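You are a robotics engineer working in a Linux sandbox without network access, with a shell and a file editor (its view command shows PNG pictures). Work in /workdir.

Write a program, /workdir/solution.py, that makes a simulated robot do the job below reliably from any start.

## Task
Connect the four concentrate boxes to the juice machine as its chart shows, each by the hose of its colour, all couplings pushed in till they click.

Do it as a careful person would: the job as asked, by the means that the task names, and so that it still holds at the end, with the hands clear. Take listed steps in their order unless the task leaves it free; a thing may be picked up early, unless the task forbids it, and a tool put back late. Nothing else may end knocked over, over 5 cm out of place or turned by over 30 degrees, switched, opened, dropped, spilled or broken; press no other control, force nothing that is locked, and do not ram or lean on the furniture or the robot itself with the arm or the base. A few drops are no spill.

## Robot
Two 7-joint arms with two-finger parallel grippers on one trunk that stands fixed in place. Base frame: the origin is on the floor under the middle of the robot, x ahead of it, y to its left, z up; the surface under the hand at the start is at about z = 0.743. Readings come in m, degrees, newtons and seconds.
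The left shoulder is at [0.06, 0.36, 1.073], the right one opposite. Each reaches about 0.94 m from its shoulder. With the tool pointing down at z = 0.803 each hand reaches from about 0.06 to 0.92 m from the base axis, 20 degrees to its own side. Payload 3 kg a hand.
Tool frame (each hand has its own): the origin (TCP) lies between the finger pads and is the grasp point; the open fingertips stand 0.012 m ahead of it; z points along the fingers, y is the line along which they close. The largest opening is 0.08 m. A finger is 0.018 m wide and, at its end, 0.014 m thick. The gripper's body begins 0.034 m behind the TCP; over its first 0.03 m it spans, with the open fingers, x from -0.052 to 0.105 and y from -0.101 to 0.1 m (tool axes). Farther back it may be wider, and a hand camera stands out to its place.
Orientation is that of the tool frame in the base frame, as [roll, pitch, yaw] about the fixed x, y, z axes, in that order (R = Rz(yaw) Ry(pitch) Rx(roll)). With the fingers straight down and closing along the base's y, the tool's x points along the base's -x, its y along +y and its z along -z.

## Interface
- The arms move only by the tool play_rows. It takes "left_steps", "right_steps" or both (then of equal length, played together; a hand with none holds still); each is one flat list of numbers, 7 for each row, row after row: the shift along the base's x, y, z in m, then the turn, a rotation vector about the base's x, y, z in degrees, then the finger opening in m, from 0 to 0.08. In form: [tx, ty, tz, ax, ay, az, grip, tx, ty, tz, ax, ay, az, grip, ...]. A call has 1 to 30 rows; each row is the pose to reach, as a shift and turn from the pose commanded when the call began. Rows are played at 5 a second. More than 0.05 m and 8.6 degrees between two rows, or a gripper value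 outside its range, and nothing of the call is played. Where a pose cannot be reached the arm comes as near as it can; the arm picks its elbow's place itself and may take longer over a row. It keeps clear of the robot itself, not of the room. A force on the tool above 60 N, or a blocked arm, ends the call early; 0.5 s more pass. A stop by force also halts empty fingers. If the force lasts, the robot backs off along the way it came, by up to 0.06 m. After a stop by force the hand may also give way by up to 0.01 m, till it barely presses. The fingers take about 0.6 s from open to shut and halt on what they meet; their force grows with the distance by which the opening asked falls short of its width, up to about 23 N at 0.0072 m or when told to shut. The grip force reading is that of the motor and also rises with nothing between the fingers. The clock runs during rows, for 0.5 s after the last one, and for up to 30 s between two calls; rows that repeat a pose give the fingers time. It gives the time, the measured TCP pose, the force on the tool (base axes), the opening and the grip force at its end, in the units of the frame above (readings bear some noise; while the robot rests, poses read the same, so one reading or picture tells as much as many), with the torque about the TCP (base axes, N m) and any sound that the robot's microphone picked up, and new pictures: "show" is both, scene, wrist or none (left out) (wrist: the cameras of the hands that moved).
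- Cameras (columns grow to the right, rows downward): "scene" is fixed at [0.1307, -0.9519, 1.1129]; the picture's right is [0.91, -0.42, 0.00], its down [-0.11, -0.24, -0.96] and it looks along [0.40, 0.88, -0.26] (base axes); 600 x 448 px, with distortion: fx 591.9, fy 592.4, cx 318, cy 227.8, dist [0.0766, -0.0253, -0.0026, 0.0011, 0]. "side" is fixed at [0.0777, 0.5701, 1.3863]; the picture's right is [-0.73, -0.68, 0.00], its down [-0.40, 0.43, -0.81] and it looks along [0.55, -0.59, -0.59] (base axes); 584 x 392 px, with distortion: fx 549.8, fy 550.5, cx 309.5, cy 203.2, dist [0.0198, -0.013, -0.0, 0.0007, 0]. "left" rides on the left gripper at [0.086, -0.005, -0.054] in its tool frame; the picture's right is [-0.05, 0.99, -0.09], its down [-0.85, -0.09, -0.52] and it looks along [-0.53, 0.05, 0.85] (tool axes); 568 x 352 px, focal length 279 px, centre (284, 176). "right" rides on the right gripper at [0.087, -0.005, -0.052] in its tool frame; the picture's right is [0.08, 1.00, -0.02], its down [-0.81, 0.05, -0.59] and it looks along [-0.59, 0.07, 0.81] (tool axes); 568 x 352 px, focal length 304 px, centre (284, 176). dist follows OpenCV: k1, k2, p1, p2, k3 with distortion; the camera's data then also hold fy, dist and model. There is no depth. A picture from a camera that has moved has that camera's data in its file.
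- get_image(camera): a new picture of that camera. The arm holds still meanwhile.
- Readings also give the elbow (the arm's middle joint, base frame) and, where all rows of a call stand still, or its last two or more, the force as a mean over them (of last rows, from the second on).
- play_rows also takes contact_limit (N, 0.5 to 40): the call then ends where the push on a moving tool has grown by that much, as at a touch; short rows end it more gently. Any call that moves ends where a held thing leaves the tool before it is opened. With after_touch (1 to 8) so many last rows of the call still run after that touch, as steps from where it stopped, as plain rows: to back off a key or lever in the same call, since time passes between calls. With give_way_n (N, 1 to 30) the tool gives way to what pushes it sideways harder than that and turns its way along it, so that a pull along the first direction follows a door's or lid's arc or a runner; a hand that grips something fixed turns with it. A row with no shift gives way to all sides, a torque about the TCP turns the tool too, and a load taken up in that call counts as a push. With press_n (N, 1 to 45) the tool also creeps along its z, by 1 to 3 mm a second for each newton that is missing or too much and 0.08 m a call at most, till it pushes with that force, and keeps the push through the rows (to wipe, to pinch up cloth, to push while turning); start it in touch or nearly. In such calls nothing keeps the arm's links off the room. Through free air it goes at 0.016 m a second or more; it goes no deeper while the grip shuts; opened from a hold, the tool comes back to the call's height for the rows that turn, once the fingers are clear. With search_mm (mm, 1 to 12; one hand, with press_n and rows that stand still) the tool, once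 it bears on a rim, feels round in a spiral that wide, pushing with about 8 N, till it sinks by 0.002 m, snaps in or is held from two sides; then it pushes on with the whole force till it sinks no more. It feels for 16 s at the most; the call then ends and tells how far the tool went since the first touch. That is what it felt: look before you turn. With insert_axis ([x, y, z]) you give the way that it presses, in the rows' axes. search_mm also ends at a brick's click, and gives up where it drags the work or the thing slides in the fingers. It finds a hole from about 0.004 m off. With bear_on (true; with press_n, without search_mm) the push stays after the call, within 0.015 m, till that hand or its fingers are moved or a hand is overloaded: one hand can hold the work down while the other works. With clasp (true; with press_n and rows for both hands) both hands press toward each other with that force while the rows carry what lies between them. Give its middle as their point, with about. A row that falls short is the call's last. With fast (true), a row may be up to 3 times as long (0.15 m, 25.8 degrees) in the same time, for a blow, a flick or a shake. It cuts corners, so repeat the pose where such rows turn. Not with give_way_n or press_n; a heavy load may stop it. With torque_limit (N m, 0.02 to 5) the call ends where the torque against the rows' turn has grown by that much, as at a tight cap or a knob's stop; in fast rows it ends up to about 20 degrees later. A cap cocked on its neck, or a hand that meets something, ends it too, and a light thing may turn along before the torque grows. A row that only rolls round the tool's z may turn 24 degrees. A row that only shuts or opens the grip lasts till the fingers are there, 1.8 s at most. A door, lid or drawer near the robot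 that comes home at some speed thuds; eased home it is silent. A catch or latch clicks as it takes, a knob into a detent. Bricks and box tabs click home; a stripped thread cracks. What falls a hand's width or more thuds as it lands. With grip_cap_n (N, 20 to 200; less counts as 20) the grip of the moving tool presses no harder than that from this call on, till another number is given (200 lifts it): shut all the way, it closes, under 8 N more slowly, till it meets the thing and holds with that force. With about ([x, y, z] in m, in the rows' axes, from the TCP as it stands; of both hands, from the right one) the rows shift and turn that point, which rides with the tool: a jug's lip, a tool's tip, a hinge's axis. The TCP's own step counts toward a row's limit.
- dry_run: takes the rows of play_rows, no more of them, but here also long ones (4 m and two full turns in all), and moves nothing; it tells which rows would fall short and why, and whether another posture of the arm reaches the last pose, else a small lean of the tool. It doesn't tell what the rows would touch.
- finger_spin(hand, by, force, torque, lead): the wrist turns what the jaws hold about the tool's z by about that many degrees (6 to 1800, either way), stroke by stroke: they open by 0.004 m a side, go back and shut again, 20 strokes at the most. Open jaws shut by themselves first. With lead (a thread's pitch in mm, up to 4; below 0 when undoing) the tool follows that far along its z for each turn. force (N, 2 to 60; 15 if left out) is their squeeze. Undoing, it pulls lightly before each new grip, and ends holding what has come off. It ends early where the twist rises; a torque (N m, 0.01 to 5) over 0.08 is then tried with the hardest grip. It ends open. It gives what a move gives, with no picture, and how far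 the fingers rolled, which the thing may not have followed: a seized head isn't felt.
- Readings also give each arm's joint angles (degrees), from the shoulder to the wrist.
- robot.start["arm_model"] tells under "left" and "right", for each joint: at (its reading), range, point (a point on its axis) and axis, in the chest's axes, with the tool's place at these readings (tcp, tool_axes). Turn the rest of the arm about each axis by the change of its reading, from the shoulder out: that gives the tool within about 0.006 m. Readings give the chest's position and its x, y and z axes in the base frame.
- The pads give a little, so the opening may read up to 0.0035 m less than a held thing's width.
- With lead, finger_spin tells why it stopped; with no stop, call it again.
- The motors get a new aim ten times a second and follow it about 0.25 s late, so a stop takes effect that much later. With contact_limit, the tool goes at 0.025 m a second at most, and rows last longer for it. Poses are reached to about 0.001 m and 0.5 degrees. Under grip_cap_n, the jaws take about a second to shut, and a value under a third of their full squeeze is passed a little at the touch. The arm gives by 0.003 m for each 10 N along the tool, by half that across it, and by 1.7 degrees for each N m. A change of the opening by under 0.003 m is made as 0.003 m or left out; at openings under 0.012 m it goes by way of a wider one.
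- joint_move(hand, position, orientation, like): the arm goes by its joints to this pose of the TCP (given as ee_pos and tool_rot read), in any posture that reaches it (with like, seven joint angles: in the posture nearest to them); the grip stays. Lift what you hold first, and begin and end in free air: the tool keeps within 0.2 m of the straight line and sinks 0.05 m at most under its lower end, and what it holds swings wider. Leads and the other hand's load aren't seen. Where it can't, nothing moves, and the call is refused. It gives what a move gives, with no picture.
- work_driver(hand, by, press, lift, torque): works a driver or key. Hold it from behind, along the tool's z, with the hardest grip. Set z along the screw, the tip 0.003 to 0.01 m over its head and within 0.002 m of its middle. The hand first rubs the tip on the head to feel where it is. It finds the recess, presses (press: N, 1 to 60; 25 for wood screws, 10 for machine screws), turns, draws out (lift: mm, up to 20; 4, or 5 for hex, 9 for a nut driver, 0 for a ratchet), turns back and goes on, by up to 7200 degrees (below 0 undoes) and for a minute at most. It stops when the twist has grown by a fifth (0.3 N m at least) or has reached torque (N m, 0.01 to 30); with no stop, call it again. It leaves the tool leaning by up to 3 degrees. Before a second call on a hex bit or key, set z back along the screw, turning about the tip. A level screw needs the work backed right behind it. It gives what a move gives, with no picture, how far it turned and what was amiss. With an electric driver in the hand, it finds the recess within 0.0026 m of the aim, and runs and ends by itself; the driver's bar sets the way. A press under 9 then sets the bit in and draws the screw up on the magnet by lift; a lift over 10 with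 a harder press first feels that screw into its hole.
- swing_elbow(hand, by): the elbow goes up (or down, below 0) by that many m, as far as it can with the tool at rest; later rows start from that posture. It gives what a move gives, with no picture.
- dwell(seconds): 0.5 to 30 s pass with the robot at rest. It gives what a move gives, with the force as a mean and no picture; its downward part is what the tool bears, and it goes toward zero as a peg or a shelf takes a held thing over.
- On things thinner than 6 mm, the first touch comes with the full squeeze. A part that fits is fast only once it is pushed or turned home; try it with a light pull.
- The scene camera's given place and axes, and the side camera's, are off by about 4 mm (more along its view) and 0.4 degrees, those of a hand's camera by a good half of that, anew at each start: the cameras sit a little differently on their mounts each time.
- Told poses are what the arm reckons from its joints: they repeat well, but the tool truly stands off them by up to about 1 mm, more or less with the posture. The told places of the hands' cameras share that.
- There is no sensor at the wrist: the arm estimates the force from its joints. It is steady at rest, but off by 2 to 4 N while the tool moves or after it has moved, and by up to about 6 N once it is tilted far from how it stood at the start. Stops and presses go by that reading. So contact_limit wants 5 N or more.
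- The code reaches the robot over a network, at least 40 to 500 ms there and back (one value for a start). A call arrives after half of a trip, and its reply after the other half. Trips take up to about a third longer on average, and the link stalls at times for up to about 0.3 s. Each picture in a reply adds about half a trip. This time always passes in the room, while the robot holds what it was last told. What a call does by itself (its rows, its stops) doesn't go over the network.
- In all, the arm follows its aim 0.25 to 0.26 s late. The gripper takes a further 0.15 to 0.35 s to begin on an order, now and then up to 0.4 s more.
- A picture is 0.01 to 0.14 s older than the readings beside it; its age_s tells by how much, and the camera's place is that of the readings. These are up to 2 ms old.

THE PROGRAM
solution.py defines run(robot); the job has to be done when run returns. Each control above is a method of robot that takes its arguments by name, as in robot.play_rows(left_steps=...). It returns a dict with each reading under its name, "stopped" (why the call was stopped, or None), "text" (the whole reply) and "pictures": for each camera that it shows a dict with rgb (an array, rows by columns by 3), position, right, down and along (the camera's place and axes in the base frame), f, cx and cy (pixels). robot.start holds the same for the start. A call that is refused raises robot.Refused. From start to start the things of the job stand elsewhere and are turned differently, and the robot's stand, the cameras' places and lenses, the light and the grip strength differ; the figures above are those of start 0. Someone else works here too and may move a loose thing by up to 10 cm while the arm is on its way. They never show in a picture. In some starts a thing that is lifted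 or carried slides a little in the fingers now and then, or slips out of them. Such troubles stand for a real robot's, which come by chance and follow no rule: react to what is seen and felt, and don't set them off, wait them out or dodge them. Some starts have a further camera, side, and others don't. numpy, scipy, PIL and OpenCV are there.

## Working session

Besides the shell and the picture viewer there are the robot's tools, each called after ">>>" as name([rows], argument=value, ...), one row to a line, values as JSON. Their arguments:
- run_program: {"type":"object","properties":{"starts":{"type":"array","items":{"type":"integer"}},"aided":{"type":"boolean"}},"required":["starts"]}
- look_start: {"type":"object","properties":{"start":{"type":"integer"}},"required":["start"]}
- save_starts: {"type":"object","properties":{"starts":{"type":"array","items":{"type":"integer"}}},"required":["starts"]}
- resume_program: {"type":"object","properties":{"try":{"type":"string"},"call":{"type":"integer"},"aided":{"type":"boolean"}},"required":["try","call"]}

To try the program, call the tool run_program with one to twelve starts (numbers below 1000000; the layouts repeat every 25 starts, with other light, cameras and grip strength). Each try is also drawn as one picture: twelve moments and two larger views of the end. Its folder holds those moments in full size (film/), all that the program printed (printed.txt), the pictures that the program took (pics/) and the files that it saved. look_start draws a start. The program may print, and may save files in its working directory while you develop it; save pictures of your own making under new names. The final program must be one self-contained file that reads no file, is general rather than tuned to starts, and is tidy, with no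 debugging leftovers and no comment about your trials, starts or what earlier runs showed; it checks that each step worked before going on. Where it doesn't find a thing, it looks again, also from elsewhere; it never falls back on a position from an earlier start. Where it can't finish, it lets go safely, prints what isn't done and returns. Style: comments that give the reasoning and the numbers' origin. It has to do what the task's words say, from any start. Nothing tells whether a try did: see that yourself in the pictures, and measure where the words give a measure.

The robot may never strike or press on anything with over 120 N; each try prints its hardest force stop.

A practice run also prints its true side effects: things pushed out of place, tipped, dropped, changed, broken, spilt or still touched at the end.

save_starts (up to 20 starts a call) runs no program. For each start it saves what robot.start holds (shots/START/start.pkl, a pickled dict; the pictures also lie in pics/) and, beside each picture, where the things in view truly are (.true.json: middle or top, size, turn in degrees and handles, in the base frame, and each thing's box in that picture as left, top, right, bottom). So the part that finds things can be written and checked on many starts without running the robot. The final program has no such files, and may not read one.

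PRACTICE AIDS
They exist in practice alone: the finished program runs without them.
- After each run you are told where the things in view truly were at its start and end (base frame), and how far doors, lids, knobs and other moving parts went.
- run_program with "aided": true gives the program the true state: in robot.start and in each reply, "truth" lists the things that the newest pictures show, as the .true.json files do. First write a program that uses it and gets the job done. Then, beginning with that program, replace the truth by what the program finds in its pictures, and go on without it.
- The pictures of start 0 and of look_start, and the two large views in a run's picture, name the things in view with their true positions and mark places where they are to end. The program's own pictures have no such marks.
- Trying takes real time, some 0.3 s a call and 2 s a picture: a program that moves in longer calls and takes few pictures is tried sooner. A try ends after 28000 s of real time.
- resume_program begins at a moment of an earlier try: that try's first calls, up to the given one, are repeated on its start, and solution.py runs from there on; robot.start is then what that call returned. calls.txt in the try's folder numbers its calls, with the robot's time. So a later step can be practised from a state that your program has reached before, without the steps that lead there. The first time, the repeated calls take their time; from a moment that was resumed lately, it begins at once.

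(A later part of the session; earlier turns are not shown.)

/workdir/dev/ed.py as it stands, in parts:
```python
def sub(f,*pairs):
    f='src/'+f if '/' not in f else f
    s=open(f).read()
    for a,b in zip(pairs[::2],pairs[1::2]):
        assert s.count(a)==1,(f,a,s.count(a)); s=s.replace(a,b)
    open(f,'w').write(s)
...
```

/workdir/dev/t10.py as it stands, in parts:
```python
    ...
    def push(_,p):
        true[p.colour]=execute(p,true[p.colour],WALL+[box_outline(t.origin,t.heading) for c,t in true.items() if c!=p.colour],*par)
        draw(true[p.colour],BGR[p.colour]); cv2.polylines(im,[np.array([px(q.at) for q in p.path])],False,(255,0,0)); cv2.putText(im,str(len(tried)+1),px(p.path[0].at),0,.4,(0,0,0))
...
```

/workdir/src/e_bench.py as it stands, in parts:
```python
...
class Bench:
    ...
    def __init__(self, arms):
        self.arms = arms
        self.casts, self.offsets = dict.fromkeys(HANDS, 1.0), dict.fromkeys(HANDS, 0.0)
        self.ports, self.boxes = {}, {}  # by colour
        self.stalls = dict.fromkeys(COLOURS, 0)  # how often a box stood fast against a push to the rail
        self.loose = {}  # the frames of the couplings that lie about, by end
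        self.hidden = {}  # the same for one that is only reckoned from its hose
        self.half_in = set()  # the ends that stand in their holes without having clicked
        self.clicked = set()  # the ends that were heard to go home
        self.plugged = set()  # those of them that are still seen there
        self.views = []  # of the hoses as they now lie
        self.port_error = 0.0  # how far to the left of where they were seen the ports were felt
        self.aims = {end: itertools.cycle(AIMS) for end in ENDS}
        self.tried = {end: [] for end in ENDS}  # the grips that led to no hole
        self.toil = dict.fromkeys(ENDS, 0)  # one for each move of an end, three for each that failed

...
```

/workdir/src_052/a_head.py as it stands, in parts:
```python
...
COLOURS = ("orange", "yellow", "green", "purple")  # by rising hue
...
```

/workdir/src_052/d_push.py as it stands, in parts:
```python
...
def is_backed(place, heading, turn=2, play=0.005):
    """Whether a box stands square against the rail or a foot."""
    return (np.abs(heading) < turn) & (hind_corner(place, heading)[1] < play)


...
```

```bash
cd /workdir && sed -n 268,305p src/e_bench.py && cat src/d_push.py && cat src/dev_tail.py dev/sum.sh dev/ins.py
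```

```text
# --------------------------------------------------------------------------- backing the boxes

def is_ready(bench, colour):
    """Whether a box may stay as it is: backed within the cameras' error, in reach of its hose, and
    square enough to leave the hand room at all holes near it. Once it is plugged, it only has to
    keep out of the way and near its place."""
    box, (low, high) = bench.boxes[colour], slot_limits(bench.ports[colour])
    roomy = all(bench.has_room(end, NIPPLE_LENGTH) for end in set(ENDS) - bench.clicked
                if abs(bench.hole(end).origin[1] - box.origin[1]) < 0.19)
    turn, play = (12, 0.01) if roomy else (4.5, 0.007)
    play += 0.006 * min(bench.stalls[colour], 2)  # what can't be pushed on is nearer the rail than it looks
    if End(colour, "box") in bench.clicked:
        return is_backed(box.origin, box.heading, *((24, 0.035) if roomy else (turn, play)))
    return (is_backed(box.origin, box.heading, turn, play)
            and all(low - 0.008 < y < high + 0.008 for _, y, _ in box.world(grid([-0.08, 0.08], 0, 0))))


def do_push(bench, push):
    arms, hand, rest, stalls = bench.arms, push.hand, push.path, 0
    arms.opening[hand] = push.opening
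    if bench.descend(hand, rest[0]):
        # A box sticks and slips. At 8 mm a second its jerks stay small, and 40 N is more than it
        # needs. After a stop the push goes on from there, for as long as it gets further.
        while len(rest) > 1 and stalls < 2:
            if arms.move(hand, *rest[1:7], step=0.002, contact_limit=max(40 - np.linalg.norm(arms.force(hand)), 10)):
                rest, stalls = rest[6:], 0
                continue
            here = arms.pose(hand).at
            made = np.argmin([np.linalg.norm(pose.at - here) for pose in rest])
            rest = [pose.shifted((here - rest[made].at) * [0.5, 0.5, 0]) for pose in rest[made:]]
            stalls = 0 if made else stalls + 1
        bench.stalls[push.colour] += stalls > 0 and is_backed(push.result.origin, push.result.heading)
        first, touch, here = push.path[0], push.path[RUN_UP], arms.pose(hand)
        arms.move(hand, here.shifted(1.3 * turned(first.at - touch.at, here.heading - first.heading)), step=0.005)
    bench.withdraw(hand)


def back_boxes(bench, tried):
# ------------------------------------------------------------------- planning pushes on boxes
# A box slides at 8 to 17 N and a coupling takes 15 to 40 N to click, so each box has to stand
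# square against the rail. It is too wide to grip; the shut fingertips push it there.

# Tilt and height of the pushing tool: low, or else with the gripper's body above the boxes and
# only the fingers beside them. Any but the lowest push could tip a box over its long edge.
PUSH_STYLES = ((42, 0.08), (42, 0.11), (25, 0.178), (8, 0.172), (-34, 0.184))
# The hand is always turned off the face's normal, so that one finger touches, with its corner. That
# holds by friction up to a slant of about 30 degrees; two fingers flat on a face chatter and skid.
PUSH_SKEWS, PUSH_SLANTS = (-60, -35, -18, 18, 35, 60), (-28, -15, 0, 15, 28)
PUSH_STEP, RUN_UP = 0.005, 3  # a push starts so many steps, twice the cameras' error, off the box
FRICTION_RADIUS = 0.095  # a box bears on its corners
LONGEST_SPAN = 0.465  # from port to socket; the hose is 0.52 m long and needs two bends


@dataclass
class Push:
    colour: str
    hand: str
    opening: float
    touch: np.ndarray
    path: list  # of tool poses, a step apart
    result: Frame
    effort: float


def slot_limits(port):
    """Between which y a box is in reach of its hose and has at least 2 cm of rail behind it."""
    outmost = RAIL_END_Y + BOX_WIDTH / 2 - 0.02
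    return np.clip(PORT_Y[port] + np.array([-1, 1]) * LONGEST_SPAN, -outmost, outmost)


def dot(a, b):
    return (a * b).sum(-1)


def cross(a, b):
    return a[..., 0] * b[..., 1] - a[..., 1] * b[..., 0]


def turned(points, heading):
    return points[..., :1] * direction(heading) + points[..., 1:2] * direction(heading + 90)


def hind_corner(place, heading):
    """From a box's middle to the corner that meets the rail or a foot first, and the slack left there."""
    corners = np.array([BOX_DEPTH * direction(heading) + BOX_WIDTH * direction(heading + side) for side in (90, -90)]) / 2
    x, y, _ = np.moveaxis(place + corners, -1, 0)
    slack = np.where(np.abs(y) < FOOT_END_Y, FOOT_X, RAIL_X) - x
    return np.where((slack[0] < slack[1])[..., None], *corners), slack.min(0)


def is_backed(place, heading, turn=2, play=0.005):
    """Whether a box stands square against the rail or a foot."""
    return (np.abs(heading) < turn) & (hind_corner(place, heading)[1] < play)


def held_back(shift, spin, corner, facing, touching):
    """What a wall that faces some way leaves of a box's motion: it holds the corner that touches it
    still, or lets it slip with a friction of 0.7 (35 degrees)."""
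    lever, normal = np.cross(UP, corner) / FRICTION_RADIUS, direction(facing)
    speed = shift + np.cross(UP, corner) * spin[:, None]
    holding = lever * (dot(lever, speed) / (1 + dot(lever, lever)))[:, None] - speed
    way = direction(facing + np.clip(wrap(heading_of(holding) - facing), -35, 35))
    size = -dot(speed, normal) / (dot(way, normal) + dot(lever, normal) * dot(lever, way))
    reaction = way * (np.maximum(size, 0) * touching)[:, None]
    return shift + reaction, spin + cross(corner, reaction) / FRICTION_RADIUS ** 2


def slide(box, contacts, forces):
    """Places and headings, step by step, of a box that is pushed slowly at each of some points in
    some direction (both in its own frame), and the share of the push that still moves it. It moves
    along the sum of the forces and turns by their torque over the square of the friction radius."""
    place, heading = np.tile(box.origin, (len(forces), 1)), np.full(len(forces), float(box.heading))
    track, outward = [(place, heading, np.ones(len(forces)))], np.copysign(90, box.origin[1])
    for _ in range(44):
        shift, arm = direction(heading + forces), turned(contacts, heading)
        spin = cross(arm, shift) / FRICTION_RADIUS ** 2
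        # The inner rear corner may meet the machine's side.
        inner = (BOX_DEPTH * direction(heading) + BOX_WIDTH * direction(heading - outward)) / 2
        on_side = gap(rectangle(place + inner, 0, 0, 0, 0), [CABINET]) < 0.002
        shift, spin = held_back(shift, spin, inner, outward, on_side)
        # With the hind corner past the rail's end, that end meets the box's back, or nothing does.
        corner, slack = hind_corner(place, heading)
        past = np.maximum(0, np.abs((place + corner)[:, 1]) - RAIL_END_Y + 0.012) * np.sign(place[:, 1])
        missed = past * heading > 0
        inset = (past * ~missed)[:, None] * direction(heading + 90)
        shift, spin = held_back(shift, spin, corner - inset, 180, (slack + inset[:, 0] < 0) & ~missed)
        ease = np.hypot(np.linalg.norm(shift, axis=1), spin * FRICTION_RADIUS)
        # A box wedges between both, and hooks behind the rail's end unless that corner comes forward.
        ease *= ~(on_side & (dot(shift + np.cross(UP, inner) * spin[:, None], direction(outward)) < -0.1))
        ease *= ~(missed & (slack < 0.007) & (shift[:, 0] - corner[:, 1] * spin > -0.3))
        scale = PUSH_STEP / np.maximum(np.linalg.norm(shift + np.cross(UP, arm) * spin[:, None], axis=1), 0.4)
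        place, heading = place + shift * scale[:, None], heading + np.degrees(spin * scale)
        track.append((place, heading, ease))
    return map(np.array, zip(*track))


def work_left(colour, place, heading, others, ports):
    """About how many pushes a box still needs."""
    def slot(place, heading):  # pushed on its front, it slides to the rail and turns about its corner
        corner, slack = hind_corner(place, heading)
        return (place + corner)[..., 1] + slack * np.sin(np.radians(heading)) + cross(corner, direction(heading))

    y = slot(place, heading)
    allowed = np.clip(np.copysign(np.maximum(np.abs(y), CABINET[4] + BOX_WIDTH / 2), y), *slot_limits(ports[colour]))
    astray = np.abs(y - allowed)
    done = is_backed(place, heading) & (astray < 0.005)
    for other in others:  # a box that still has to turn needs more room
        astray += np.maximum(0, BOX_WIDTH + np.abs(heading) / 3000 - np.abs(allowed - slot(other.origin, other.heading)))
    # Beyond 30 degrees a push on its front may no longer right it, and it takes several short pulls.
    return np.where(done, 0, 1.5 + np.abs(heading) / 30 + np.maximum(0, np.abs(heading) - 30) / 8 + astray / 0.03)


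def good_pushes(arms, colour, boxes, ports, tried):
    """The most promising pushes on one box that keep box and hand clear of everything else."""
    faces, contacts, slants = [], [], []
    for face, share, slant in itertools.product((0, 90, -90, 180), (-1, -0.5, 0, 0.5, 1), PUSH_SLANTS):
        depth, width = (BOX_DEPTH, BOX_WIDTH) if face % 180 == 0 else (BOX_WIDTH, BOX_DEPTH)
        contacts.append(turned(np.array([-depth / 2, share * (width / 2 - 0.018)]), face))
        faces.append(face)
        slants.append(slant)
    faces, contacts, slants = np.array(faces), np.array(contacts), np.array(slants)
    place, heading, ease = slide(boxes[colour], contacts, faces + slants)
    others = [box for name, box in boxes.items() if name != colour]
    obstacles = [box_outline(box.origin, box.heading) for box in others] + [CABINET]
    # Where there is no other way, a box may nudge its neighbour aside or glance off the machine.
    overlap = np.maximum.accumulate(np.maximum(0, 0.002 - gap(box_outline(place, heading), obstacles + [PORT_BLOCK])))
    # A slanted push would slip then.
    free = (ease > 0.5) & (overlap < np.where(np.abs(slants) > 20, 0.003, 0.035)) & (np.abs(heading) < 85)
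    free &= (np.abs(place[..., 1]) < np.maximum(EDGE_Y - 0.065, np.abs(place[0, :, 1]) + 0.001))
    free &= place[..., 0] > np.minimum(-0.015, place[0, :, 0] - 0.015)  # the hoses lie further forward
    touch, facing = place + turned(contacts, heading), heading + faces
    # Where a wall takes part of the push, the finger has to lead by the arm's give, or it slips.
    touch += 0.012 * np.maximum.accumulate(ramp(ease, 1, 0))[..., None] * direction(facing)
    travel = PUSH_STEP * np.arange(len(place))[:, None]
    # A push across a box could tip it over unless it is low, or short and off centre, where it turns it.
    across, nudge = np.abs(np.sin(np.radians(faces + slants))), (np.abs(contacts[:, 0]) > 0.02) & (travel < 0.052)
    toil = np.maximum.accumulate(ramp(ease, 0.65, 0.5))
    left = work_left(colour, place, heading, others, ports)
    hand = "left" if boxes[colour].origin[1] > 0 else "right"
    options = []
    for (tilt, height), skew in itertools.product(PUSH_STYLES, PUSH_SKEWS):
        aim, opening = facing + skew, 0.04 if height < OVER_BOXES else 0.004  # spread out past the lug
        at = touch - fingertip_lead(abs(tilt)) * direction(aim) + height * UP
        at += np.sign(skew) * (opening / 2 + 0.012) * direction(aim + 90)
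        everything = obstacles + [box_outline(place, heading)] + [PORT_BLOCK] * (height < 0.1)
        if height < OVER_BOXES:
            clear = (hand_room(at, aim, tilt, everything) > 0.005) & (at[..., 0] < RAIL_X)
        else:
            clear = gap(rectangle(at, aim, -0.03 - tilt / 2500, 0.012, 0.02), obstacles) > 0.006
            clear &= tilt < 15 or gap(camera_outline(at, aim, tilt), everything) > 0  # leaning lowers it
        clear &= (hand_room(at, aim, tilt, [CABINET]) > 0.012) & ((height * across < 0.085) | nudge)
        possible = np.logical_and.accumulate(free & clear & (arms.access(hand, at, aim, tilt) > 0))
        effort = 0.6 + 2 * travel + (slants / 42) ** 4 + abs(skew) / 300 + 5 * height + overlap / 0.025
        effort += toil * (1 + (slants / 15) ** 2) + 0.5 * (height > 0.1) * across
        # A box that turns less than foreseen mustn't come to lie flat on the fingers.
        effort += ramp(np.sign(skew) * (heading[0] - heading), abs(skew) - 15, abs(skew))
        effort += ramp(np.abs(place[..., 1]), RAIL_END_Y - 0.02, RAIL_END_Y + 0.04)
        for push in tried:  # if it could be made again, it has come to nothing
            effort += np.linalg.norm(touch[0] - push.touch, axis=1) < 0.012
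            effort += np.linalg.norm(at[0] - push.path[RUN_UP].at, axis=1) < 0.012
        # Pushes shorter than the cameras' error might not touch at all.
        total = np.where(possible & ((travel > 0.012) | (left == 0)), left + effort, np.inf)
        options += [(total[end, k], k, end, at, aim, tilt, opening, effort[end, k])
                    for k, end in enumerate(total.argmin(0)) if np.isfinite(total[end, k])]
    pushes = {}
    for _, k, end, at, aim, tilt, opening, effort in sorted(options, key=lambda option: option[0]):
        # One push for each face and sense of turning keeps the choice varied.
        kind = (faces[k], np.round((heading[end, k] - heading[0, k]) / 15), np.round(place[end, k, 1] / 0.025))
        if kind not in pushes and len(pushes) < 16:
            path = [Pose(at[i, k], aim[i, k], tilt) for i in range(end + 1)]
            path[:0] = [path[0].shifted(i * PUSH_STEP * direction(facing[0, k])) for i in range(-RUN_UP, 0)]
            pushes[kind] = Push(colour, hand, opening, touch[0, k], path, Frame(place[end, k], heading[end, k]), effort)
    return pushes.values()


def fingertip_lead(tilt):
    """How far the fingertips' front edge stands ahead of the TCP."""
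    return 0.012 * np.sin(np.radians(tilt)) + 0.009 * np.cos(np.radians(tilt))


def plan_pushes(arms, boxes, movable, ports, tried):
    """A short series of pushes that backs the movable boxes, or gets nearest to it: a best-first search."""
    def plan(pushes, state):
        left = sum(work_left(colour, state[colour].origin, state[colour].heading,
                             [box for name, box in state.items() if name != colour], ports)
                   for colour in movable)
        return 1.2 * left + sum(push.effort for push in pushes), left, pushes, state

    def cell(state):
        return tuple(np.round([[*state[colour].origin / 0.02, state[colour].heading / 10] for colour in movable]).flat)

    queue, visited = [plan([], boxes)], {}
    while queue and len(visited) < 80:
        queue.sort(key=lambda entry: entry[0])
        _, left, pushes, state = queue.pop(0)
        if left == 0:
            return pushes
        if cell(state) not in visited:
            visited[cell(state)] = (left + len(pushes) / 5 if pushes else np.inf, pushes)
            queue += [plan(pushes + [push], {**state, colour: push.result})
                      for colour in movable for push in good_pushes(arms, colour, state, ports, tried)]
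    return min(visited.values(), key=lambda entry: entry[0])[1]




import sys, pickle, time
_out = sys.stdout
_log = open('log.txt', 'w', buffering=1)
_n = [0, 0]
np.set_printoptions(precision=4, suppress=True, linewidth=200)
def log(*a): print(*a, file=_log)
def trace_call(arms, paths, options, final=True):
    l = arms.last; _n[1] += 1
    extra = [x[:150] for x in l['text'].split('\n') if not x.startswith(('left', 'right', 'chest', 'clock', 'pictures', 'truth', 'stop')) or 'reach' in x[:40] or 'clear' in x[:80]]
    options = {k: round(v) for k, v in options.items() if k not in ('insert_axis', 'about')}
    for h in paths:
        p = arms.pose(h)
        if .012 < l[h + '_finger_gap'] < .022 and l.get('truth'):
            T = [Pose(p.at, 0, 30).rotation.apply(p.rotation.inv().apply(arms.frame.local(t['centre']) - p.at)) for t in l['truth'] if 'coupling' in t['name']]
            T = [t for t in T if np.linalg.norm(t) < .04]
            if T: extra = extra + ['IN %.0f %.0f' % (T[0][0] * 1000, T[0][2] * 1000)]
        miss = np.linalg.norm(paths[h][-1].at - p.at) if len(paths[h]) and final else 0
        log(f"  c{_n[1]} t{l['clock']} {h[0]}", p.at, '%.0f %.0f %.0f' % (p.heading, p.tilt, p.roll), 'F', l[h + '_force'], 'g', l[h + '_finger_gap'], 'J', ' '.join('%d' % l[h + '_joint angles'][k] for k in (2, 4, 5, 6)),
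            'MISS %.3f' % miss if miss > .004 and not l['stopped'] else '', {k: v for k, v in options.items() if k != 'insert_axis'} or '', (l['stopped'] or '').split('): ')[-1][:60], extra or '')
def trace_picture(arms, hand, reply):
    _n[0] += 1; _n[1] += 1
    log(f'  c{_n[1]} real {time.strftime("%H:%M:%S")} picture p{_n[0]:03d}_{hand}')
    pickle.dump({'pic': reply['pictures'][hand], 'truth': reply.get('truth'), 'state': {k: v for k, v in arms.last.items() if k not in ('pictures', 'truth')}, 'note': dict(NOTE)}, open(f'p{_n[0]:03d}_{hand}.pkl', 'wb'))
NOTE = {}

Pose.__repr__ = lambda p: '(%.3f %.3f %.4f h%d t%d)' % (*p.at, wrap(p.heading), p.tilt)
End.__repr__ = lambda e: e.colour + '/' + e.goal
Grip.__repr__ = lambda g: f'{g.hand} {g.pose}' + ' rake' * (not g.opening) + (f' -> {g.set_down}' if g.set_down else '')
def resumed(robot, origin, heading):
    if 'arm_model' not in robot.start:
        robot.start['arm_model'] = pickle.load(open('/workdir/shots/0/start.pkl','rb'))['arm_model']
    b = Bench(Arms(robot)); b.arms.frame = Frame(np.array(origin), heading)
    for h in HANDS: b.arms.opening[h] = round(b.arms.gap(h), 3)
    return b
#!/bin/bash
# one line per step of each try
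for d in runs/$1*; do echo "== $d $(grep -oE 'real [0-9:]+' $d/log.txt | sed -n '1p;$p' | tr '\n' ' ') untwist $(grep -c untwist $d/log.txt) reach $(grep -c 'out of reach' $d/log.txt)"
python - $d <<'PY'
import sys,re
out=[];c=''
for l in open(sys.argv[1]+'/log.txt'):
    m=re.match(r'  c(\d+)',l)
    if m: c=m[1]
    if l.startswith('plan'): out.append('P'+l[5:6].strip())
    elif l.startswith('NEXT'): w=l.split(); out.append('| c%s %s'%(c,'none' if w[1]=='None' else w[1][0]+w[1].split('/')[1][0]))
    elif l.startswith('GRIP'): out.append(l.split()[1][0].upper()+('rake' if 'rake' in l else 'free' if '->' in l else ''))
    elif l.startswith('take failed'): out.append('TAKE!')
    elif l.startswith('  depth'): out.append('+' if 'True' in l else '-')
    elif l.startswith('plug') and 'NONE' in l: out.append('NONE!')
    elif l.startswith('closer') and '[]' in l: out.append('GONE!')
    elif l.startswith('NOTE'): out.append(l[5:].strip())
    elif 'out of reach' in l: out.append('reach%s!'%c)
    elif 'passed its limit' in l: out.append('OVER%s!'%c)
    elif re.search('left the|slip|thud',l): out.append('slip%s!'%c)
print(' '.join(out))
PY
done
"""one line per push_in: depth/z/IN after each step (S search, p press)"""
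import sys,re,glob
for d in sorted(glob.glob('runs/%s*'%sys.argv[1])):
    print('==',d[5:])
    L=open(d+'/log.txt').read().split('\n'); out=[]; name=''; prev=''; first=True
    for i,l in enumerate(L):
        if l.startswith('NEXT') and 'None' not in l: w=l.split(); name=w[1][0]+w[1].split('/')[1][0]; out=[]
        if l.startswith('  depth'):
            v=[float(x) for x in re.search(r'\[(.*?)\]',l)[1].split()]
            m=re.search(r'IN (-?\d+) (-?\d+)',prev); s='S' if 'search_mm' in prev else ''
            if s and 'sank' not in prev: s='s'
            if not out:
                out.append('c'+re.match(r'  c(\d+)',prev)[1]+(' sl%.0f'%(1000*float(l.split()[-1])) if name[1]=='b' else ''))
                w=re.search(r'went: \[(.*?),',prev)
                if w: out.append('(%.0f)'%(1000*(v[0]-float(w[1]))))
            out.append('%s%.0f,%.0f/%s%s'%(s,v[0]*1000,v[2]*1000,m[1] if m else '?','!' if 'passed its limit' in prev else ''))
        if l.startswith('plug'): print(name,' '.join(out),l.split()[-1][0]); out=[]
        if re.match(r'  c\d+',l): prev=l
```

```bash
cd /workdir && cat > /tmp/e.py <<'EOF'
import sys; sys.path.insert(0,'dev')
from ed import *
sub('src/e_bench.py',
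 'self.stalls = dict.fromkeys(COLOURS, 0)  # how often a box stood fast against a push to the rail',
 'self.nudges = dict.fromkeys(COLOURS, 0)  # how often a box was pushed the last bit to the rail',
 'play += 0.006 * min(bench.stalls[colour], 2)  # what can\'t be pushed on is nearer the rail than it looks',
 'play += 0.006 * min(bench.nudges[colour], 2)  # after that, it is nearer the rail than it looks',
 '        bench.stalls[push.colour] += stalls > 0 and is_backed(push.result.origin, push.result.heading)\n',
 '        bench.nudges[push.colour] += all(is_backed(box.origin, box.heading, 4.5, 0.02)\n                                         for box in (bench.boxes[push.colour], push.result))\n')
EOF
python /tmp/e.py; cat dev/ed.py; dev/build.sh; cat dev/mock.py | head -60
```

```text
def sub(f,*pairs):
    f='src/'+f if '/' not in f else f
    s=open(f).read()
    for a,b in zip(pairs[::2],pairs[1::2]):
        assert s.count(a)==1,(f,a,s.count(a)); s=s.replace(a,b)
    open(f,'w').write(s)
def between(f,a,b,new):
    """replace from a up to (not including) b"""
    f='src/'+f if '/' not in f else f; s=open(f).read(); assert s.count(a)==1,(a,s.count(a)); i=s.index(a); j=s.index(b,i+len(a)) if b else len(s)
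    open(f,'w').write(s[:i]+new+s[j:])
1691 solution.py
# smoke test of solution.py: a robot that obeys exactly and shows the nearest stored picture
import sys,os,glob,pickle,runpy,numpy as np
from scipy.spatial.transform import Rotation as R
d='/workdir/runs/'+(sys.argv[1] if len(sys.argv)>1 else '019_start305'); N=int(sys.argv[2]) if len(sys.argv)>2 else 150
P=[(f.split('_')[-1][:-4],pickle.load(open(f,'rb'))['pic']) for f in sorted(glob.glob(d+'/p*.pkl'))]
class Done(BaseException): pass
class Robot:
    class Refused(Exception): pass
    def __init__(s): s.start=pickle.load(open('/workdir/shots/0/start.pkl','rb')); s.s=dict(s.start); s.i=0; s.n=0; s.rng=np.random.default_rng(0)
    def play_rows(s,**k):
        s.n+=1
        if s.n>N: raise Done
        s.s=dict(s.s,stopped=None,text='')
        for h in('left','right'):
            if h+'_steps' in k:
                A=np.reshape(k[h+'_steps'],(-1,7)); r=A[-1]; assert len(A)<=30 and np.isfinite(A).all() and (0<=A[:,6]).all() and (A[:,6]<=.08).all()
                B=np.vstack([np.zeros(7),A]); assert np.linalg.norm(np.diff(B[:,:3],axis=0),axis=1).max()<=.05; Q=R.from_rotvec(B[:,3:6],degrees=True); assert np.degrees((Q[1:]*Q[:-1].inv()).magnitude()).max()<8.6
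                s.s[h+'_ee_pos']=list(s.s[h+'_ee_pos']+r[:3]); s.s[h+'_tool_rot']=list((R.from_rotvec(r[3:6],degrees=True)*R.from_euler('xyz',s.s[h+'_tool_rot'],degrees=True)).as_euler('xyz',degrees=True)); s.s[h+'_finger_gap']=max(r[6],.017)
        import json; json.dumps(k)
        if 'press_n' in k and s.rng.random()<.25: s.s['text']='heard: snap'
        return s.s
    def joint_move(s,**k): return s.s
    def swing_elbow(s,**k): return s.s
    def get_image(s,camera):
        at=R.from_euler('xyz',s.s[camera+'_tool_rot'],degrees=True); pos=at.apply([.086,-.005,-.053])+s.s[camera+'_ee_pos']; al=at.apply([-.55,0,.83])
        s.i=j=min((j for j in range(len(P)) if P[j][0]==camera),key=lambda j:np.linalg.norm(P[j][1]['position']-pos)+.3*np.linalg.norm(P[j][1]['along']-al)+.002*abs(j-s.i-2))
        return dict(s.s,pictures={camera:P[j][1]})
os.makedirs('/tmp/mock',exist_ok=True); os.chdir('/tmp/mock')
try: runpy.run_path('/workdir/solution.py')['run'](Robot()); print('returned')
except Done: print('ok, cut off')
```

```bash
cd /workdir && timeout 550 python dev/mock.py 052_start723 260 2>&1 | tail -15; grep -cE 'plug ' /tmp/mock/log.txt; grep NOTE /tmp/mock/log.txt | sort | uniq -c
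```

```text
ok, cut off
6
      3 NOTE half {orange/box, orange/machine}
      1 NOTE half {yellow/machine, yellow/box, orange/machine, orange/box, purple/machine, purple/box}
      5 NOTE raised4
      6 NOTE regrip
```

>>> run_program(starts=[701,711,713,723,810,824,803,805], aided=true)

```text
start 701: the program ran to its end; ended at 1280 s after 382 calls; force stops 2, the hardest at 60 N; side effects: none; picture: runs/060_start701/film.png
truly, at the start (base frame, m): orange hose middle [0.636, -0.13, 0.739]; orange coupling middle [0.62, 0.156, 0.744], turned 164.0 degrees; orange coupling middle [0.626, -0.416, 0.744], turned 119.0 degrees; green hose middle [0.491, -0.177, 0.742]; green coupling middle [0.451, 0.102, 0.744], turned 177.0 degrees; green coupling middle [0.442, -0.452, 0.744], turned -27.0 degrees; purple hose middle [0.645, -0.128, 0.742]; purple coupling middle [0.551, 0.127, 0.744], turned 6.0 degrees; purple coupling middle [0.579, -0.376, 0.744], turned -138.0 degrees; yellow hose middle [0.529, -0.069, 0.739]; yellow coupling middle [0.521, 0.213, 0.744], turned -23.0 degrees; yellow coupling middle [0.456, -0.34, 0.744], turned 136.0 degrees; apple concentrate box middle [0.773, 0.094, 0.83], turned -80.0 degrees; orange concentrate box middle [0.785, 0.311, 0.83], turned -55.0 degrees; grape concentrate box middle [0.751, -0.346, 0.83], turned -96.0 degrees; pineapple concentrate box middle [0.72, -0.512, 0.83], turned -57.0 degrees
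truly, at the end (base frame, m): orange hose middle [0.601, 0.079, 0.756]; orange coupling middle [0.743, 0.238, 0.784], turned -28.0 degrees; orange coupling middle [0.713, -0.085, 0.784], turned -148.0 degrees; green hose middle [0.587, -0.018, 0.764]; green coupling middle [0.731, 0.116, 0.784], turned 123.0 degrees; green coupling middle [0.701, -0.2, 0.784], turned 64.0 degrees; purple hose middle [0.565, -0.177, 0.757]; purple coupling middle [0.717, -0.027, 0.784], turned -11.0 degrees; purple coupling middle [0.669, -0.339, 0.784], turned 99.0 degrees; yellow hose middle [0.564, -0.299, 0.761]; yellow coupling middle [0.707, -0.142, 0.784], turned 48.0 degrees; yellow coupling middle [0.678, -0.468, 0.784], turned -113.0 degrees

start 711: the program ran to its end; ended at 1053 s after 326 calls; force stops 1, the hardest at 60 N; side effects: none; picture: runs/060_start711/film.png
truly, at the start (base frame, m): orange hose middle [0.648, 0.017, 0.75]; orange coupling middle [0.619, 0.302, 0.755], turned 169.0 degrees; orange coupling middle [0.699, -0.263, 0.755], turned 172.0 degrees; green hose middle [0.469, -0.143, 0.75]; green coupling middle [0.544, 0.123, 0.755], turned -30.0 degrees; green coupling middle [0.529, -0.401, 0.755], turned -144.0 degrees; purple hose middle [0.603, -0.114, 0.75]; purple coupling middle [0.612, 0.171, 0.755], turned 12.0 degrees; purple coupling middle [0.627, -0.399, 0.755], turned 88.0 degrees; yellow hose middle [0.564, 0.033, 0.75]; yellow coupling middle [0.519, 0.314, 0.755], turned -178.0 degrees; yellow coupling middle [0.599, -0.25, 0.755], turned -171.0 degrees; apple concentrate box middle [0.804, 0.18, 0.841], turned -72.0 degrees; grape concentrate box middle [0.848, -0.239, 0.841], turned -90.0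 degrees; orange concentrate box middle [0.787, 0.34, 0.841], turned -95.0 degrees; pineapple concentrate box middle [0.825, -0.446, 0.841], turned -81.0 degrees
truly, at the end (base frame, m): orange hose middle [0.662, 0.135, 0.769]; orange coupling middle [0.766, 0.346, 0.795], turned -85.0 degrees; orange coupling middle [0.775, 0.006, 0.795], turned -89.0 degrees; green hose middle [0.646, 0.062, 0.771]; green coupling middle [0.762, 0.229, 0.795], turned -42.0 degrees; green coupling middle [0.777, -0.11, 0.795], turned -167.0 degrees; purple hose middle [0.637, -0.094, 0.765]; purple coupling middle [0.774, 0.064, 0.795], turned -76.0 degrees; purple coupling middle [0.757, -0.244, 0.795], turned -123.0 degrees; yellow hose middle [0.667, -0.253, 0.775]; yellow coupling middle [0.776, -0.052, 0.795], turned 1.0 degrees; yellow coupling middle [0.782, -0.446, 0.796], turned 165.0 degrees

start 713: the program ran to its end; ended at 1574 s after 456 calls; force stops 7, the hardest at 60 N; side effects: none; picture: runs/060_start713/film.png
truly, at the start (base frame, m): orange hose middle [0.707, -0.04, 0.753]; orange coupling middle [0.637, 0.232, 0.757], turned -167.0 degrees; orange coupling middle [0.703, -0.323, 0.757], turned 53.0 degrees; green hose middle [0.542, -0.249, 0.754]; green coupling middle [0.507, 0.034, 0.757], turned -160.0 degrees; green coupling middle [0.577, -0.532, 0.757], turned 15.0 degrees; purple hose middle [0.643, -0.152, 0.753]; purple coupling middle [0.651, 0.131, 0.757], turned 154.0 degrees; purple coupling middle [0.597, -0.434, 0.757], turned 153.0 degrees; yellow hose middle [0.553, -0.114, 0.754]; yellow coupling middle [0.533, 0.171, 0.757], turned 11.0 degrees; yellow coupling middle [0.58, -0.398, 0.757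], turned -148.0 degrees; apple concentrate box middle [0.811, 0.106, 0.843], turned -89.0 degrees; grape concentrate box middle [0.829, -0.35, 0.843], turned -120.0 degrees; orange concentrate box middle [0.867, 0.353, 0.843], turned -64.0 degrees; pineapple concentrate box middle [0.826, -0.527, 0.843], turned -78.0 degrees
truly, at the end (base frame, m): orange hose middle [0.699, 0.116, 0.771]; orange coupling middle [0.788, 0.337, 0.798], turned -17.0 degrees; orange coupling middle [0.792, -0.098, 0.798], turned -146.0 degrees; green hose middle [0.663, -0.068, 0.771]; green coupling middle [0.79, 0.102, 0.798], turned 42.0 degrees; green coupling middle [0.793, -0.215, 0.798], turned 124.0 degrees; purple hose middle [0.669, -0.217, 0.769]; purple coupling middle [0.79, -0.041, 0.798], turned -17.0 degrees; purple coupling middle [0.793, -0.385, 0.798], turned -153.0 degrees; yellow hose middle [0.672, -0.357, 0.772]; yellow coupling middle [0.792, -0.157, 0.798], turned -89.0 degrees; yellow coupling middle [0.772, -0.547, 0.798], turned -178.0 degrees

start 723: the program ran to its end; ended at 1108 s after 290 calls; force stops 1, the hardest at 60 N; side effects: none; picture: runs/060_start723/film.png
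truly, at the start (base frame, m): orange hose middle [0.723, 0.042, 0.748]; orange coupling middle [0.752, 0.328, 0.753], turned 136.0 degrees; orange coupling middle [0.713, -0.243, 0.753], turned 144.0 degrees; green hose middle [0.626, -0.095, 0.753]; green coupling middle [0.659, 0.183, 0.753], turned 171.0 degrees; green coupling middle [0.493, -0.335, 0.753], turned -38.0 degrees; purple hose middle [0.637, -0.217, 0.748]; purple coupling middle [0.674, 0.067, 0.753], turned 40.0 degrees; purple coupling middle [0.606, -0.5, 0.753], turned 158.0 degrees; yellow hose middle [0.61, -0.01, 0.749]; yellow coupling middle [0.565, 0.272, 0.753], turned 69.0 degrees; yellow coupling middle [0.645, -0.295, 0.754], turned -87.0 degrees; apple concentrate box middle [0.837, 0.098, 0.839], turned -73.0 degrees; orange concentrate box middle [0.871, 0.249, 0.839], turned -86.0 degrees; grape concentrate box middle [0.828, -0.35, 0.839], turned -128.0 degrees
truly, at the end (base frame, m): orange hose middle [0.668, 0.066, 0.766]; orange coupling middle [0.789, 0.247, 0.794], turned -3.0 degrees; orange coupling middle [0.793, -0.089, 0.794], turned -155.0 degrees; green hose middle [0.665, -0.053, 0.767]; green coupling middle [0.792, 0.113, 0.794], turned 52.0 degrees; green coupling middle [0.795, -0.205, 0.793], turned 145.0 degrees; purple hose middle [0.682, -0.224, 0.764]; purple coupling middle [0.793, -0.031, 0.793], turned -1.0 degrees; purple coupling middle [0.799, -0.405, 0.794], turned 138.0 degrees; yellow hose middle [0.698, -0.363, 0.776]; yellow coupling middle [0.795, -0.148, 0.793], turned -19.0 degrees; yellow coupling middle [0.8, -0.574, 0.794], turned -171.0 degrees

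start 810: the program ran to its end; ended at 1156 s after 302 calls; force stops 0; side effects: none; picture: runs/060_start810/film.png
truly, at the start (base frame, m): orange hose middle [0.612, 0.093, 0.74]; orange coupling middle [0.632, 0.378, 0.744], turned 130.0 degrees; orange coupling middle [0.619, -0.193, 0.744], turned 142.0 degrees; green hose middle [0.46, -0.04, 0.741]; green coupling middle [0.422, 0.243, 0.744], turned -179.0 degrees; green coupling middle [0.512, -0.317, 0.744], turned -168.0 degrees; purple hose middle [0.558, 0.09, 0.74]; purple coupling middle [0.528, 0.365, 0.744], turned -176.0 degrees; purple coupling middle [0.534, -0.193, 0.744], turned 173.0 degrees; yellow hose middle [0.452, 0.055, 0.742]; yellow coupling middle [0.468, 0.34, 0.744], turned 96.0 degrees; yellow coupling middle [0.461, -0.229, 0.745], turned -86.0 degrees; apple concentrate box middle [0.724, 0.262, 0.83], turned -88.0 degrees; pineapple concentrate box middle [0.705, -0.342, 0.83], turned -72.0 degrees; orange concentrate box middle [0.738, 0.445, 0.83], turned -98.0 degrees; grape concentrate box middle [0.765, -0.178, 0.83], turned -71.0 degrees
truly, at the end (base frame, m): orange hose middle [0.538, 0.227, 0.76]; orange coupling middle [0.657, 0.385, 0.785], turned 94.0 degrees; orange coupling middle [0.677, 0.077, 0.785], turned 93.0 degrees; green hose middle [0.5, 0.051, 0.753]; green coupling middle [0.644, 0.257, 0.785], turned 3.0 degrees; green coupling middle [0.474, -0.227, 0.744], turned -175.0 degrees; purple hose middle [0.54, -0.024, 0.757]; purple coupling middle [0.674, 0.135, 0.784], turned 19.0 degrees; purple coupling middle [0.668, -0.163, 0.785], turned -128.0 degrees; yellow hose middle [0.483, 0.149, 0.747]; yellow coupling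 middle [0.462, 0.425, 0.744], turned -86.0 degrees; yellow coupling middle [0.454, -0.129, 0.745], turned -95.0 degrees; apple concentrate box middle [0.736, 0.264, 0.83], turned -86.0 degrees; orange concentrate box middle [0.749, 0.391, 0.83], turned -86.0 degrees
Stopped: the four boxes can't be made out.
Not done: the yellow hose isn't connected to the machine.
Not done: the yellow hose isn't connected to the box.
Not done: the green hose isn't connected to the machine.
Not done: the purple hose isn't connected to the box.

start 824: the program ran to its end; ended at 1194 s after 341 calls; force stops 0; side effects: none; picture: runs/060_start824/film.png
truly, at the start (base frame, m): orange hose middle [0.601, -0.027, 0.738]; orange coupling middle [0.6, 0.258, 0.741], turned 170.0 degrees; orange coupling middle [0.582, -0.313, 0.742], turned -95.0 degrees; green hose middle [0.431, -0.191, 0.737]; green coupling middle [0.376, 0.09, 0.741], turned 83.0 degrees; green coupling middle [0.463, -0.476, 0.741], turned 116.0 degrees; purple hose middle [0.555, -0.104, 0.737]; purple coupling middle [0.55, 0.178, 0.741], turned -2.0 degrees; purple coupling middle [0.637, -0.373, 0.741], turned 162.0 degrees; yellow hose middle [0.506, 0.032, 0.737]; yellow coupling middle [0.511, 0.318, 0.741], turned -8.0 degrees; yellow coupling middle [0.518, -0.254, 0.741], turned 173.0 degrees; apple concentrate box middle [0.727, 0.14, 0.827], turned -61.0 degrees; grape concentrate box middle [0.749, -0.337, 0.827], turned -98.0 degrees; orange concentrate box middle [0.733, 0.342, 0.827], turned -133.0 degrees; pineapple concentrate box middle [0.761, -0.516, 0.827], turned -130.0 degrees
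truly, at the end (base frame, m): orange hose middle [0.567, 0.133, 0.754]; orange coupling middle [0.675, 0.33, 0.782], turned -95.0 degrees; orange coupling middle [0.693, -0.037, 0.782], turned -118.0 degrees; green hose middle [0.564, -0.007, 0.752]; green coupling middle [0.682, 0.163, 0.782], turned 50.0 degrees; green coupling middle [0.699, -0.153, 0.782], turned -148.0 degrees; purple hose middle [0.58, -0.17, 0.757]; purple coupling middle [0.689, 0.021, 0.782], turned 61.0 degrees; purple coupling middle [0.706, -0.347, 0.782], turned -168.0 degrees; yellow hose middle [0.604, -0.312, 0.763]; yellow coupling middle [0.695, -0.095, 0.782], turned 9.0 degrees; yellow coupling middle [0.715, -0.515, 0.782], turned 178.0 degrees

start 803: the program ran to its end; ended at 1606 s after 473 calls; force stops 0; side effects: none; picture: runs/060_start803/film.png
truly, at the start (base frame, m): orange hose middle [0.613, -0.062, 0.745]; orange coupling middle [0.576, 0.218, 0.75], turned -171.0 degrees; orange coupling middle [0.616, -0.347, 0.75], turned 127.0 degrees; green hose middle [0.497, -0.211, 0.745]; green coupling middle [0.388, 0.042, 0.75], turned 92.0 degrees; green coupling middle [0.469, -0.477, 0.75], turned -29.0 degrees; purple hose middle [0.548, -0.213, 0.745]; purple coupling middle [0.495, 0.067, 0.75], turned 137.0 degrees; purple coupling middle [0.573, -0.498, 0.75], turned 149.0 degrees; yellow hose middle [0.643, -0.011, 0.745]; yellow coupling middle [0.584, 0.263, 0.75], turned -160.0 degrees; yellow coupling middle [0.66, -0.294, 0.75], turned 177.0 degrees; grape concentrate box middle [0.778, -0.309, 0.836], turned -85.0 degrees; pineapple concentrate box middle [0.77, -0.527, 0.836], turned -86.0 degrees; apple concentrate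 box middle [0.747, 0.147, 0.836], turned -86.0 degrees
truly, at the end (base frame, m): orange hose middle [0.58, 0.106, 0.763]; orange coupling middle [0.689, 0.295, 0.79], turned 2.0 degrees; orange coupling middle [0.706, -0.065, 0.79], turned -123.0 degrees; green hose middle [0.58, -0.033, 0.761]; green coupling middle [0.698, 0.143, 0.79], turned 39.0 degrees; green coupling middle [0.711, -0.181, 0.791], turned -134.0 degrees; purple hose middle [0.59, -0.202, 0.769]; purple coupling middle [0.703, -0.008, 0.791], turned 53.0 degrees; purple coupling middle [0.698, -0.319, 0.79], turned 150.0 degrees; yellow hose middle [0.606, -0.313, 0.771]; yellow coupling middle [0.707, -0.124, 0.791], turned -66.0 degrees; yellow coupling middle [0.726, -0.517, 0.79], turned -85.0 degrees

start 805: the program ran to its end; ended at 1193 s after 342 calls; force stops 6, the hardest at 61 N; side effects: none; picture: runs/060_start805/film.png
truly, at the start (base frame, m): orange hose middle [0.642, -0.003, 0.75]; orange coupling middle [0.649, 0.283, 0.755], turned 23.0 degrees; orange coupling middle [0.682, -0.284, 0.755], turned 154.0 degrees; green hose middle [0.459, -0.097, 0.75]; green coupling middle [0.497, 0.18, 0.755], turned -166.0 degrees; green coupling middle [0.478, -0.365, 0.755], turned -157.0 degrees; purple hose middle [0.558, -0.219, 0.75]; purple coupling middle [0.547, 0.067, 0.755], turned 137.0 degrees; purple coupling middle [0.569, -0.505, 0.755], turned 153.0 degrees; yellow hose middle [0.596, -0.113, 0.75]; yellow coupling middle [0.569, 0.172, 0.755], turned 6.0 degrees; yellow coupling middle [0.628, -0.397, 0.755], turned -179.0 degrees; apple concentrate box middle [0.752, 0.106, 0.841], turned -97.0 degrees; orange concentrate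 box middle [0.791, 0.267, 0.841], turned -66.0 degrees; grape concentrate box middle [0.78, -0.359, 0.841], turned -90.0 degrees; pineapple concentrate box middle [0.741, -0.541, 0.841], turned -41.0 degrees
truly, at the end (base frame, m): orange hose middle [0.626, 0.103, 0.768]; orange coupling middle [0.745, 0.29, 0.795], turned -1.0 degrees; orange coupling middle [0.733, -0.088, 0.795], turned -150.0 degrees; green hose middle [0.599, -0.045, 0.769]; green coupling middle [0.722, 0.117, 0.796], turned -89.0 degrees; green coupling middle [0.73, -0.204, 0.795], turned -159.0 degrees; purple hose middle [0.602, -0.192, 0.769]; purple coupling middle [0.735, -0.03, 0.795], turned 22.0 degrees; purple coupling middle [0.726, -0.348, 0.795], turned 178.0 degrees; yellow hose middle [0.607, -0.329, 0.767]; yellow coupling middle [0.732, -0.146, 0.795], turned 0.0 degrees; yellow coupling middle [0.711, -0.526, 0.795], turned 144.0 degrees
```

```bash
cd /workdir; dev/sum.sh 060; python dev/ins.py 060
```

```text
== runs/060_start701 real 05:06:21 real 05:35:13  untwist 4 reach 0
Po Py Po Py Pg Pp | c71 ob Lfree | c89 ob L raised4 - - - - + | c114 om Rrake | c129 om L raised5 - - - + | c151 pb R raised5 - - - - - - - - OVER171! - regrip - - - + | c195 pm R raised4 - - - - - + | c219 yb Rfree | c238 yb R raised4 - - - - + | c262 ym R raised5 - - - - - + | c286 gb R raised4 - - - OVER302! - regrip + | c324 gm Rfree | c342 gm R raised4 - - - - + Py
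== runs/060_start711 real 05:06:24 real 05:29:42  untwist 4 reach 0
Pg Py Po Pg | c58 ob Lfree | c77 ob L raised5 - - - + | c100 om R raised5 - - - + | c122 pb R raised5 - - - - + | c147 pm Rfree TAKE! | c164 pm Lfree TAKE! | c182 pm R raised5 - - - - - - - - regrip + hooked | c224 yb R raised5 - - - - OVER241! + | c249 ym R raised5 - - - + | c272 gb L raised5 - - - - + | c297 gm L raised5 - - - +
== runs/060_start713 real 05:06:24 real 05:42:20  untwist 3 reach 0
Pg Pp OVER13! OVER14! OVER15! OVER16! OVER17! OVER18! OVER19! Po Py Po | c75 ob Lfree | c92 ob L raised5 - + | c113 om R raised4 - - - + | c135 pb Rfree | c152 pb R raised4 - + | c174 pm R raised6 - + | c194 yb R raised5 - - - + | c218 ym Lfree TAKE! | c235 ym Lfree | c252 ym Rfree | c270 ym R raised4 - - - - NONE! | c302 ym R raised4 - - - - NONE! | c334 gb Rfree | c352 gb R raised5 - - + | c375 gm R raised4 - - + | c396 ym R raised5 - - - - NONE! | c428 ym R raised5 - - +
== runs/060_start723 real 05:06:29 real 05:28:56  untwist 3 reach 0
Po Pp Pg Py | c61 ob Lfree | c78 ob L raised5 - - - - - - + | c105 om Rrake | c120 om R raised4 - - + | c141 gb L raised5 - - - - + | c166 gm R raised5 - - - + | c189 pb R raised4 - - - - - OVER207! + | c215 pm R raised4 - - - + | c237 yb R raised4 - - - - + | c262 ym R raised4 - - - +
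== runs/060_start803 real 05:06:52 real 05:38:57  untwist 5 reach 1
Pg Py Pp Pp | c50 yb Rrake | c65 gb R raised5 - - - - - + | c92 gm L raised4 - - - - + | c115 yb R TAKE! | c134 yb R TAKE! | c153 yb R TAKE! | c172 ob Lfree | c191 ob L raised4 - - - + | c215 om Rfree TAKE! | c232 om Lfree | c251 om L raised4 - - - - + | c274 pb R raised4 - - - - - + | c300 pm R raised5 - - - + | c322 ym Lfree | c339 ym L raised5 - - - + | c361 yb Rrake | c376 yb Lfree | c394 yb Lrake | c409 yb Lrake | c424 yb Rfree | c441 yb R raised5 elbow reach452! - - - - +
== runs/060_start805 real 05:06:52 real 05:29:09  untwist 4 reach 3
Po Py reach28! reach29! reach30! Pg Py Py Py Pp Py Py Py Py OVER120! OVER121! OVER122! OVER123! OVER126! | c140 ob L raised4 - - - - + | c165 om R raised5 - - - + | c187 yb R raised4 - - - - + | c212 ym R raised6 - - - + | c236 pb R raised5 - - - + | c260 pm R raised6 - - - - + | c283 gb R raised5 - - - - - - - OVER303! + | c312 gm R raised5 elbow - - - +
== runs/060_start810 real 05:06:51 real 05:28:20  untwist 6 reach 11
Po Pp Po Py Pg Py Pp Pp Pp Py Pp | c112 ob Rfree | c130 ob Lfree | c146 ob L raised4 - + | c167 om L raised5 + | c186 pb L raised5 + | c207 pm L raised5 - - - - - - - - regrip NONE! | c246 pm L raised4 - - + | c266 gb R raised5 - - + reach287! reach287! reach288! unseen {purple/box} reach291! reach291! reach292! reach295! reach295! reach299! reach299! reach300!
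== runs/060_start824 real 05:06:51 real 05:33:25  untwist 6 reach 1
Po Py Pg Py Po Pp | c75 pb Rfree | c91 ob Lrake | c107 gb R raised5 - - + | c131 gm L raised5 - + | c151 pb R raised4 - + | c173 pm R TAKE! | c190 pm R raised7 - - - - NONE! | c221 pm L raised5 - - + | c242 ob L raised5 - - - + | c266 om L raised5 - - + | c288 yb R raised4 elbow reach299! - - - + | c313 ym R raised4 - - +
== 060_start701
ob c102 sl6 s6,7/13 10,6/13 s12,5/13 14,4/13 17,4/12 C
om c140 S6,7/12 6,6/12 7,6/12 12,5/12 C
pb c163 sl25 S12,4/12 12,4/12 s14,7/12 16,6/11 18,5/10 20,4/9 22,4/7 23,5/6 26,4/5! -0,-1/? -0,-1/? -0,-1/? 1,-0/? C
pm c206 S5,1/8 5,1/8 8,3/7 12,3/6 13,3/6 16,3/5 C
yb c250 sl2 S15,5/10 15,5/10 17,4/9 20,4/10 21,4/9 C
ym c273 S6,4/9 6,4/9 10,4/8 12,4/7 14,4/6 18,5/5 C
gb c299 sl0 S18,6/9 19,5/8 20,4/8 22,6/8! -0,-3/? C
gm c353 s4,9/8 6,6/8 S8,5/9 10,4/9 14,3/8 C
== 060_start711
ob c89 sl6 S12,7/12 14,6/12 s16,6/13 18,6/11 C
om c111 S9,6/12 9,5/12 10,4/12 14,4/12 C
pb c135 sl2 S13,7/14 12,5/14 S14,7/13 16,5/13 19,4/13 C
pm c192 S6,2/9 7,1/9 8,1/8 9,1/7 10,1/6 12,1/5 16,2/3 20,2/3 -7,-3/? C
yb c237 sl1 S10,6/11 14,4/11 18,4/11 22,4/11 26,5/10! C
ym c260 S10,7/11 11,5/12 13,5/12 16,4/11 C
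gb c285 sl6 S10,7/13 10,6/12 s10,7/12 11,5/12 15,5/13 C
gm c308 S11,7/11 12,5/12 13,5/12 16,4/12 C
== 060_start713
ob c104 sl0 S9,7/14 13,5/14 C
om c124 S12,5/14 13,4/13 15,3/14 17,2/14 C
pb c165 sl0 s15,6/15 18,5/15 C
pm c185 S13,7/14 16,5/14 C
yb c207 sl4 S18,6/15 19,4/14 21,4/14 24,4/14 C
ym c281 s5,10/10 5,5/11 s5,12/10 5,5/10 N
ym c313 s5,7/9 5,6/9 s5,12/9 5,6/8 N
gb c365 sl0 S20,6/15 22,4/15 25,4/15 C
gm c386 S13,6/14 15,5/13 18,4/14 C
ym c407 s1,8/14 1,6/14 s1,12/15 2,6/14 N
ym c439 S13,6/13 12,5/14 17,3/14 C
== 060_start723
ob c91 sl10 S12,6/15 12,5/15 S14,7/14 16,5/15 19,5/14 23,5/15 27,4/15 C
om c131 S14,7/10 15,4/10 18,4/10 C
gb c154 sl0 S12,4/17 12,4/17 14,4/16 18,5/16 20,5/16 C
gm c177 s9,4/17 9,4/16 10,5/16 13,5/16 C
pb c202 sl0 S11,0/10 11,0/10 s10,0/10 14,2/10 18,3/9 22,4/9! C
pm c226 s7,2/12 11,2/12 13,3/11 17,3/11 C
yb c250 sl0 S12,3/9 12,3/10 15,3/9 19,4/9 24,4/9 C
ym c273 S12,7/11 14,4/11 15,5/11 19,4/11 C
== 060_start803
gb c78 sl0 S10,5/18 11,2/18 s10,5/17 11,4/17 14,3/16 17,3/16 C
gm c103 S13,6/11 13,5/11 14,4/11 16,4/11 18,4/11 C
ob c204 sl0 s6,8/10 11,7/10 16,5/10 20,6/9 C
om c262 S9,6/10 13,4/11 15,5/11 17,4/11 20,4/10 C
pb c287 sl11 S18,3/15 18,3/16 s18,7/15 20,6/14 23,5/15 26,4/14 C
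pm c311 S10,2/16 10,2/16 12,2/15 16,2/14 C
ym c350 S13,6/12 13,5/11 14,5/11 17,5/11 C
yb c455 sl7 S16,6/14 16,6/15 S18,7/15 20,5/15 23,4/15 C
== 060_start805
ob c153 sl4 S10,6/14 11,4/14 S12,6/13 13,4/14 15,4/14 C
om c176 S6,8/13 8,5/12 10,5/13 13,5/12 C
yb c200 sl9 S14,5/11 16,4/11 s16,4/12 17,4/11 22,4/11 C
ym c224 S10,7/10 12,6/11 13,6/10 16,5/11 C
pb c249 sl3 S16,6/11 17,5/11 19,5/11 22,5/11 C
pm c271 S9,8/11 9,6/11 10,6/11 12,6/11 14,6/11 C
gb c296 sl4 S11,6/12 13,4/13 s17,7/12 18,5/13 20,4/12 22,4/12 23,4/12 26,6/11! C
gm c324 S4,6/17 5,5/17 6,5/17 9,5/17 C
== 060_start810
ob c158 sl8 S17,5/16 19,3/16 C
om c177 S14,6/14 C
pb c199 sl7 S19,5/14 C
pm c217 s-2,11/15 1,6/13 s1,13/14 7,7/11 11,6/9 17,6/8 22,6/7 24,8/6 N
pm c256 S11,3/15 11,2/15 16,2/13 C
gb c279 sl6 s17,5/14 19,5/14 23,5/11 C
== 060_start824
gb c120 sl4 S24,6/10 24,4/10 27,4/10 C
gm c142 S12,6/15 14,5/16 C
pb c164 sl3 S22,6/10 25,5/10 C
pm c200 s2,14/11 2,8/11 s3,14/11 4,8/11 N
pm c231 S8,6/16 8,5/16 12,4/16 C
ob c255 sl2 s12,11/17 13,6/16 15,6/16 18,6/15 C
om c277 S12,6/13 14,4/13 16,3/13 C
yb c302 sl0 s4,10/14 5,6/14 s6,4/14 9,4/14 C
ym c324 S14,6/11 15,5/11 17,5/11 C
```

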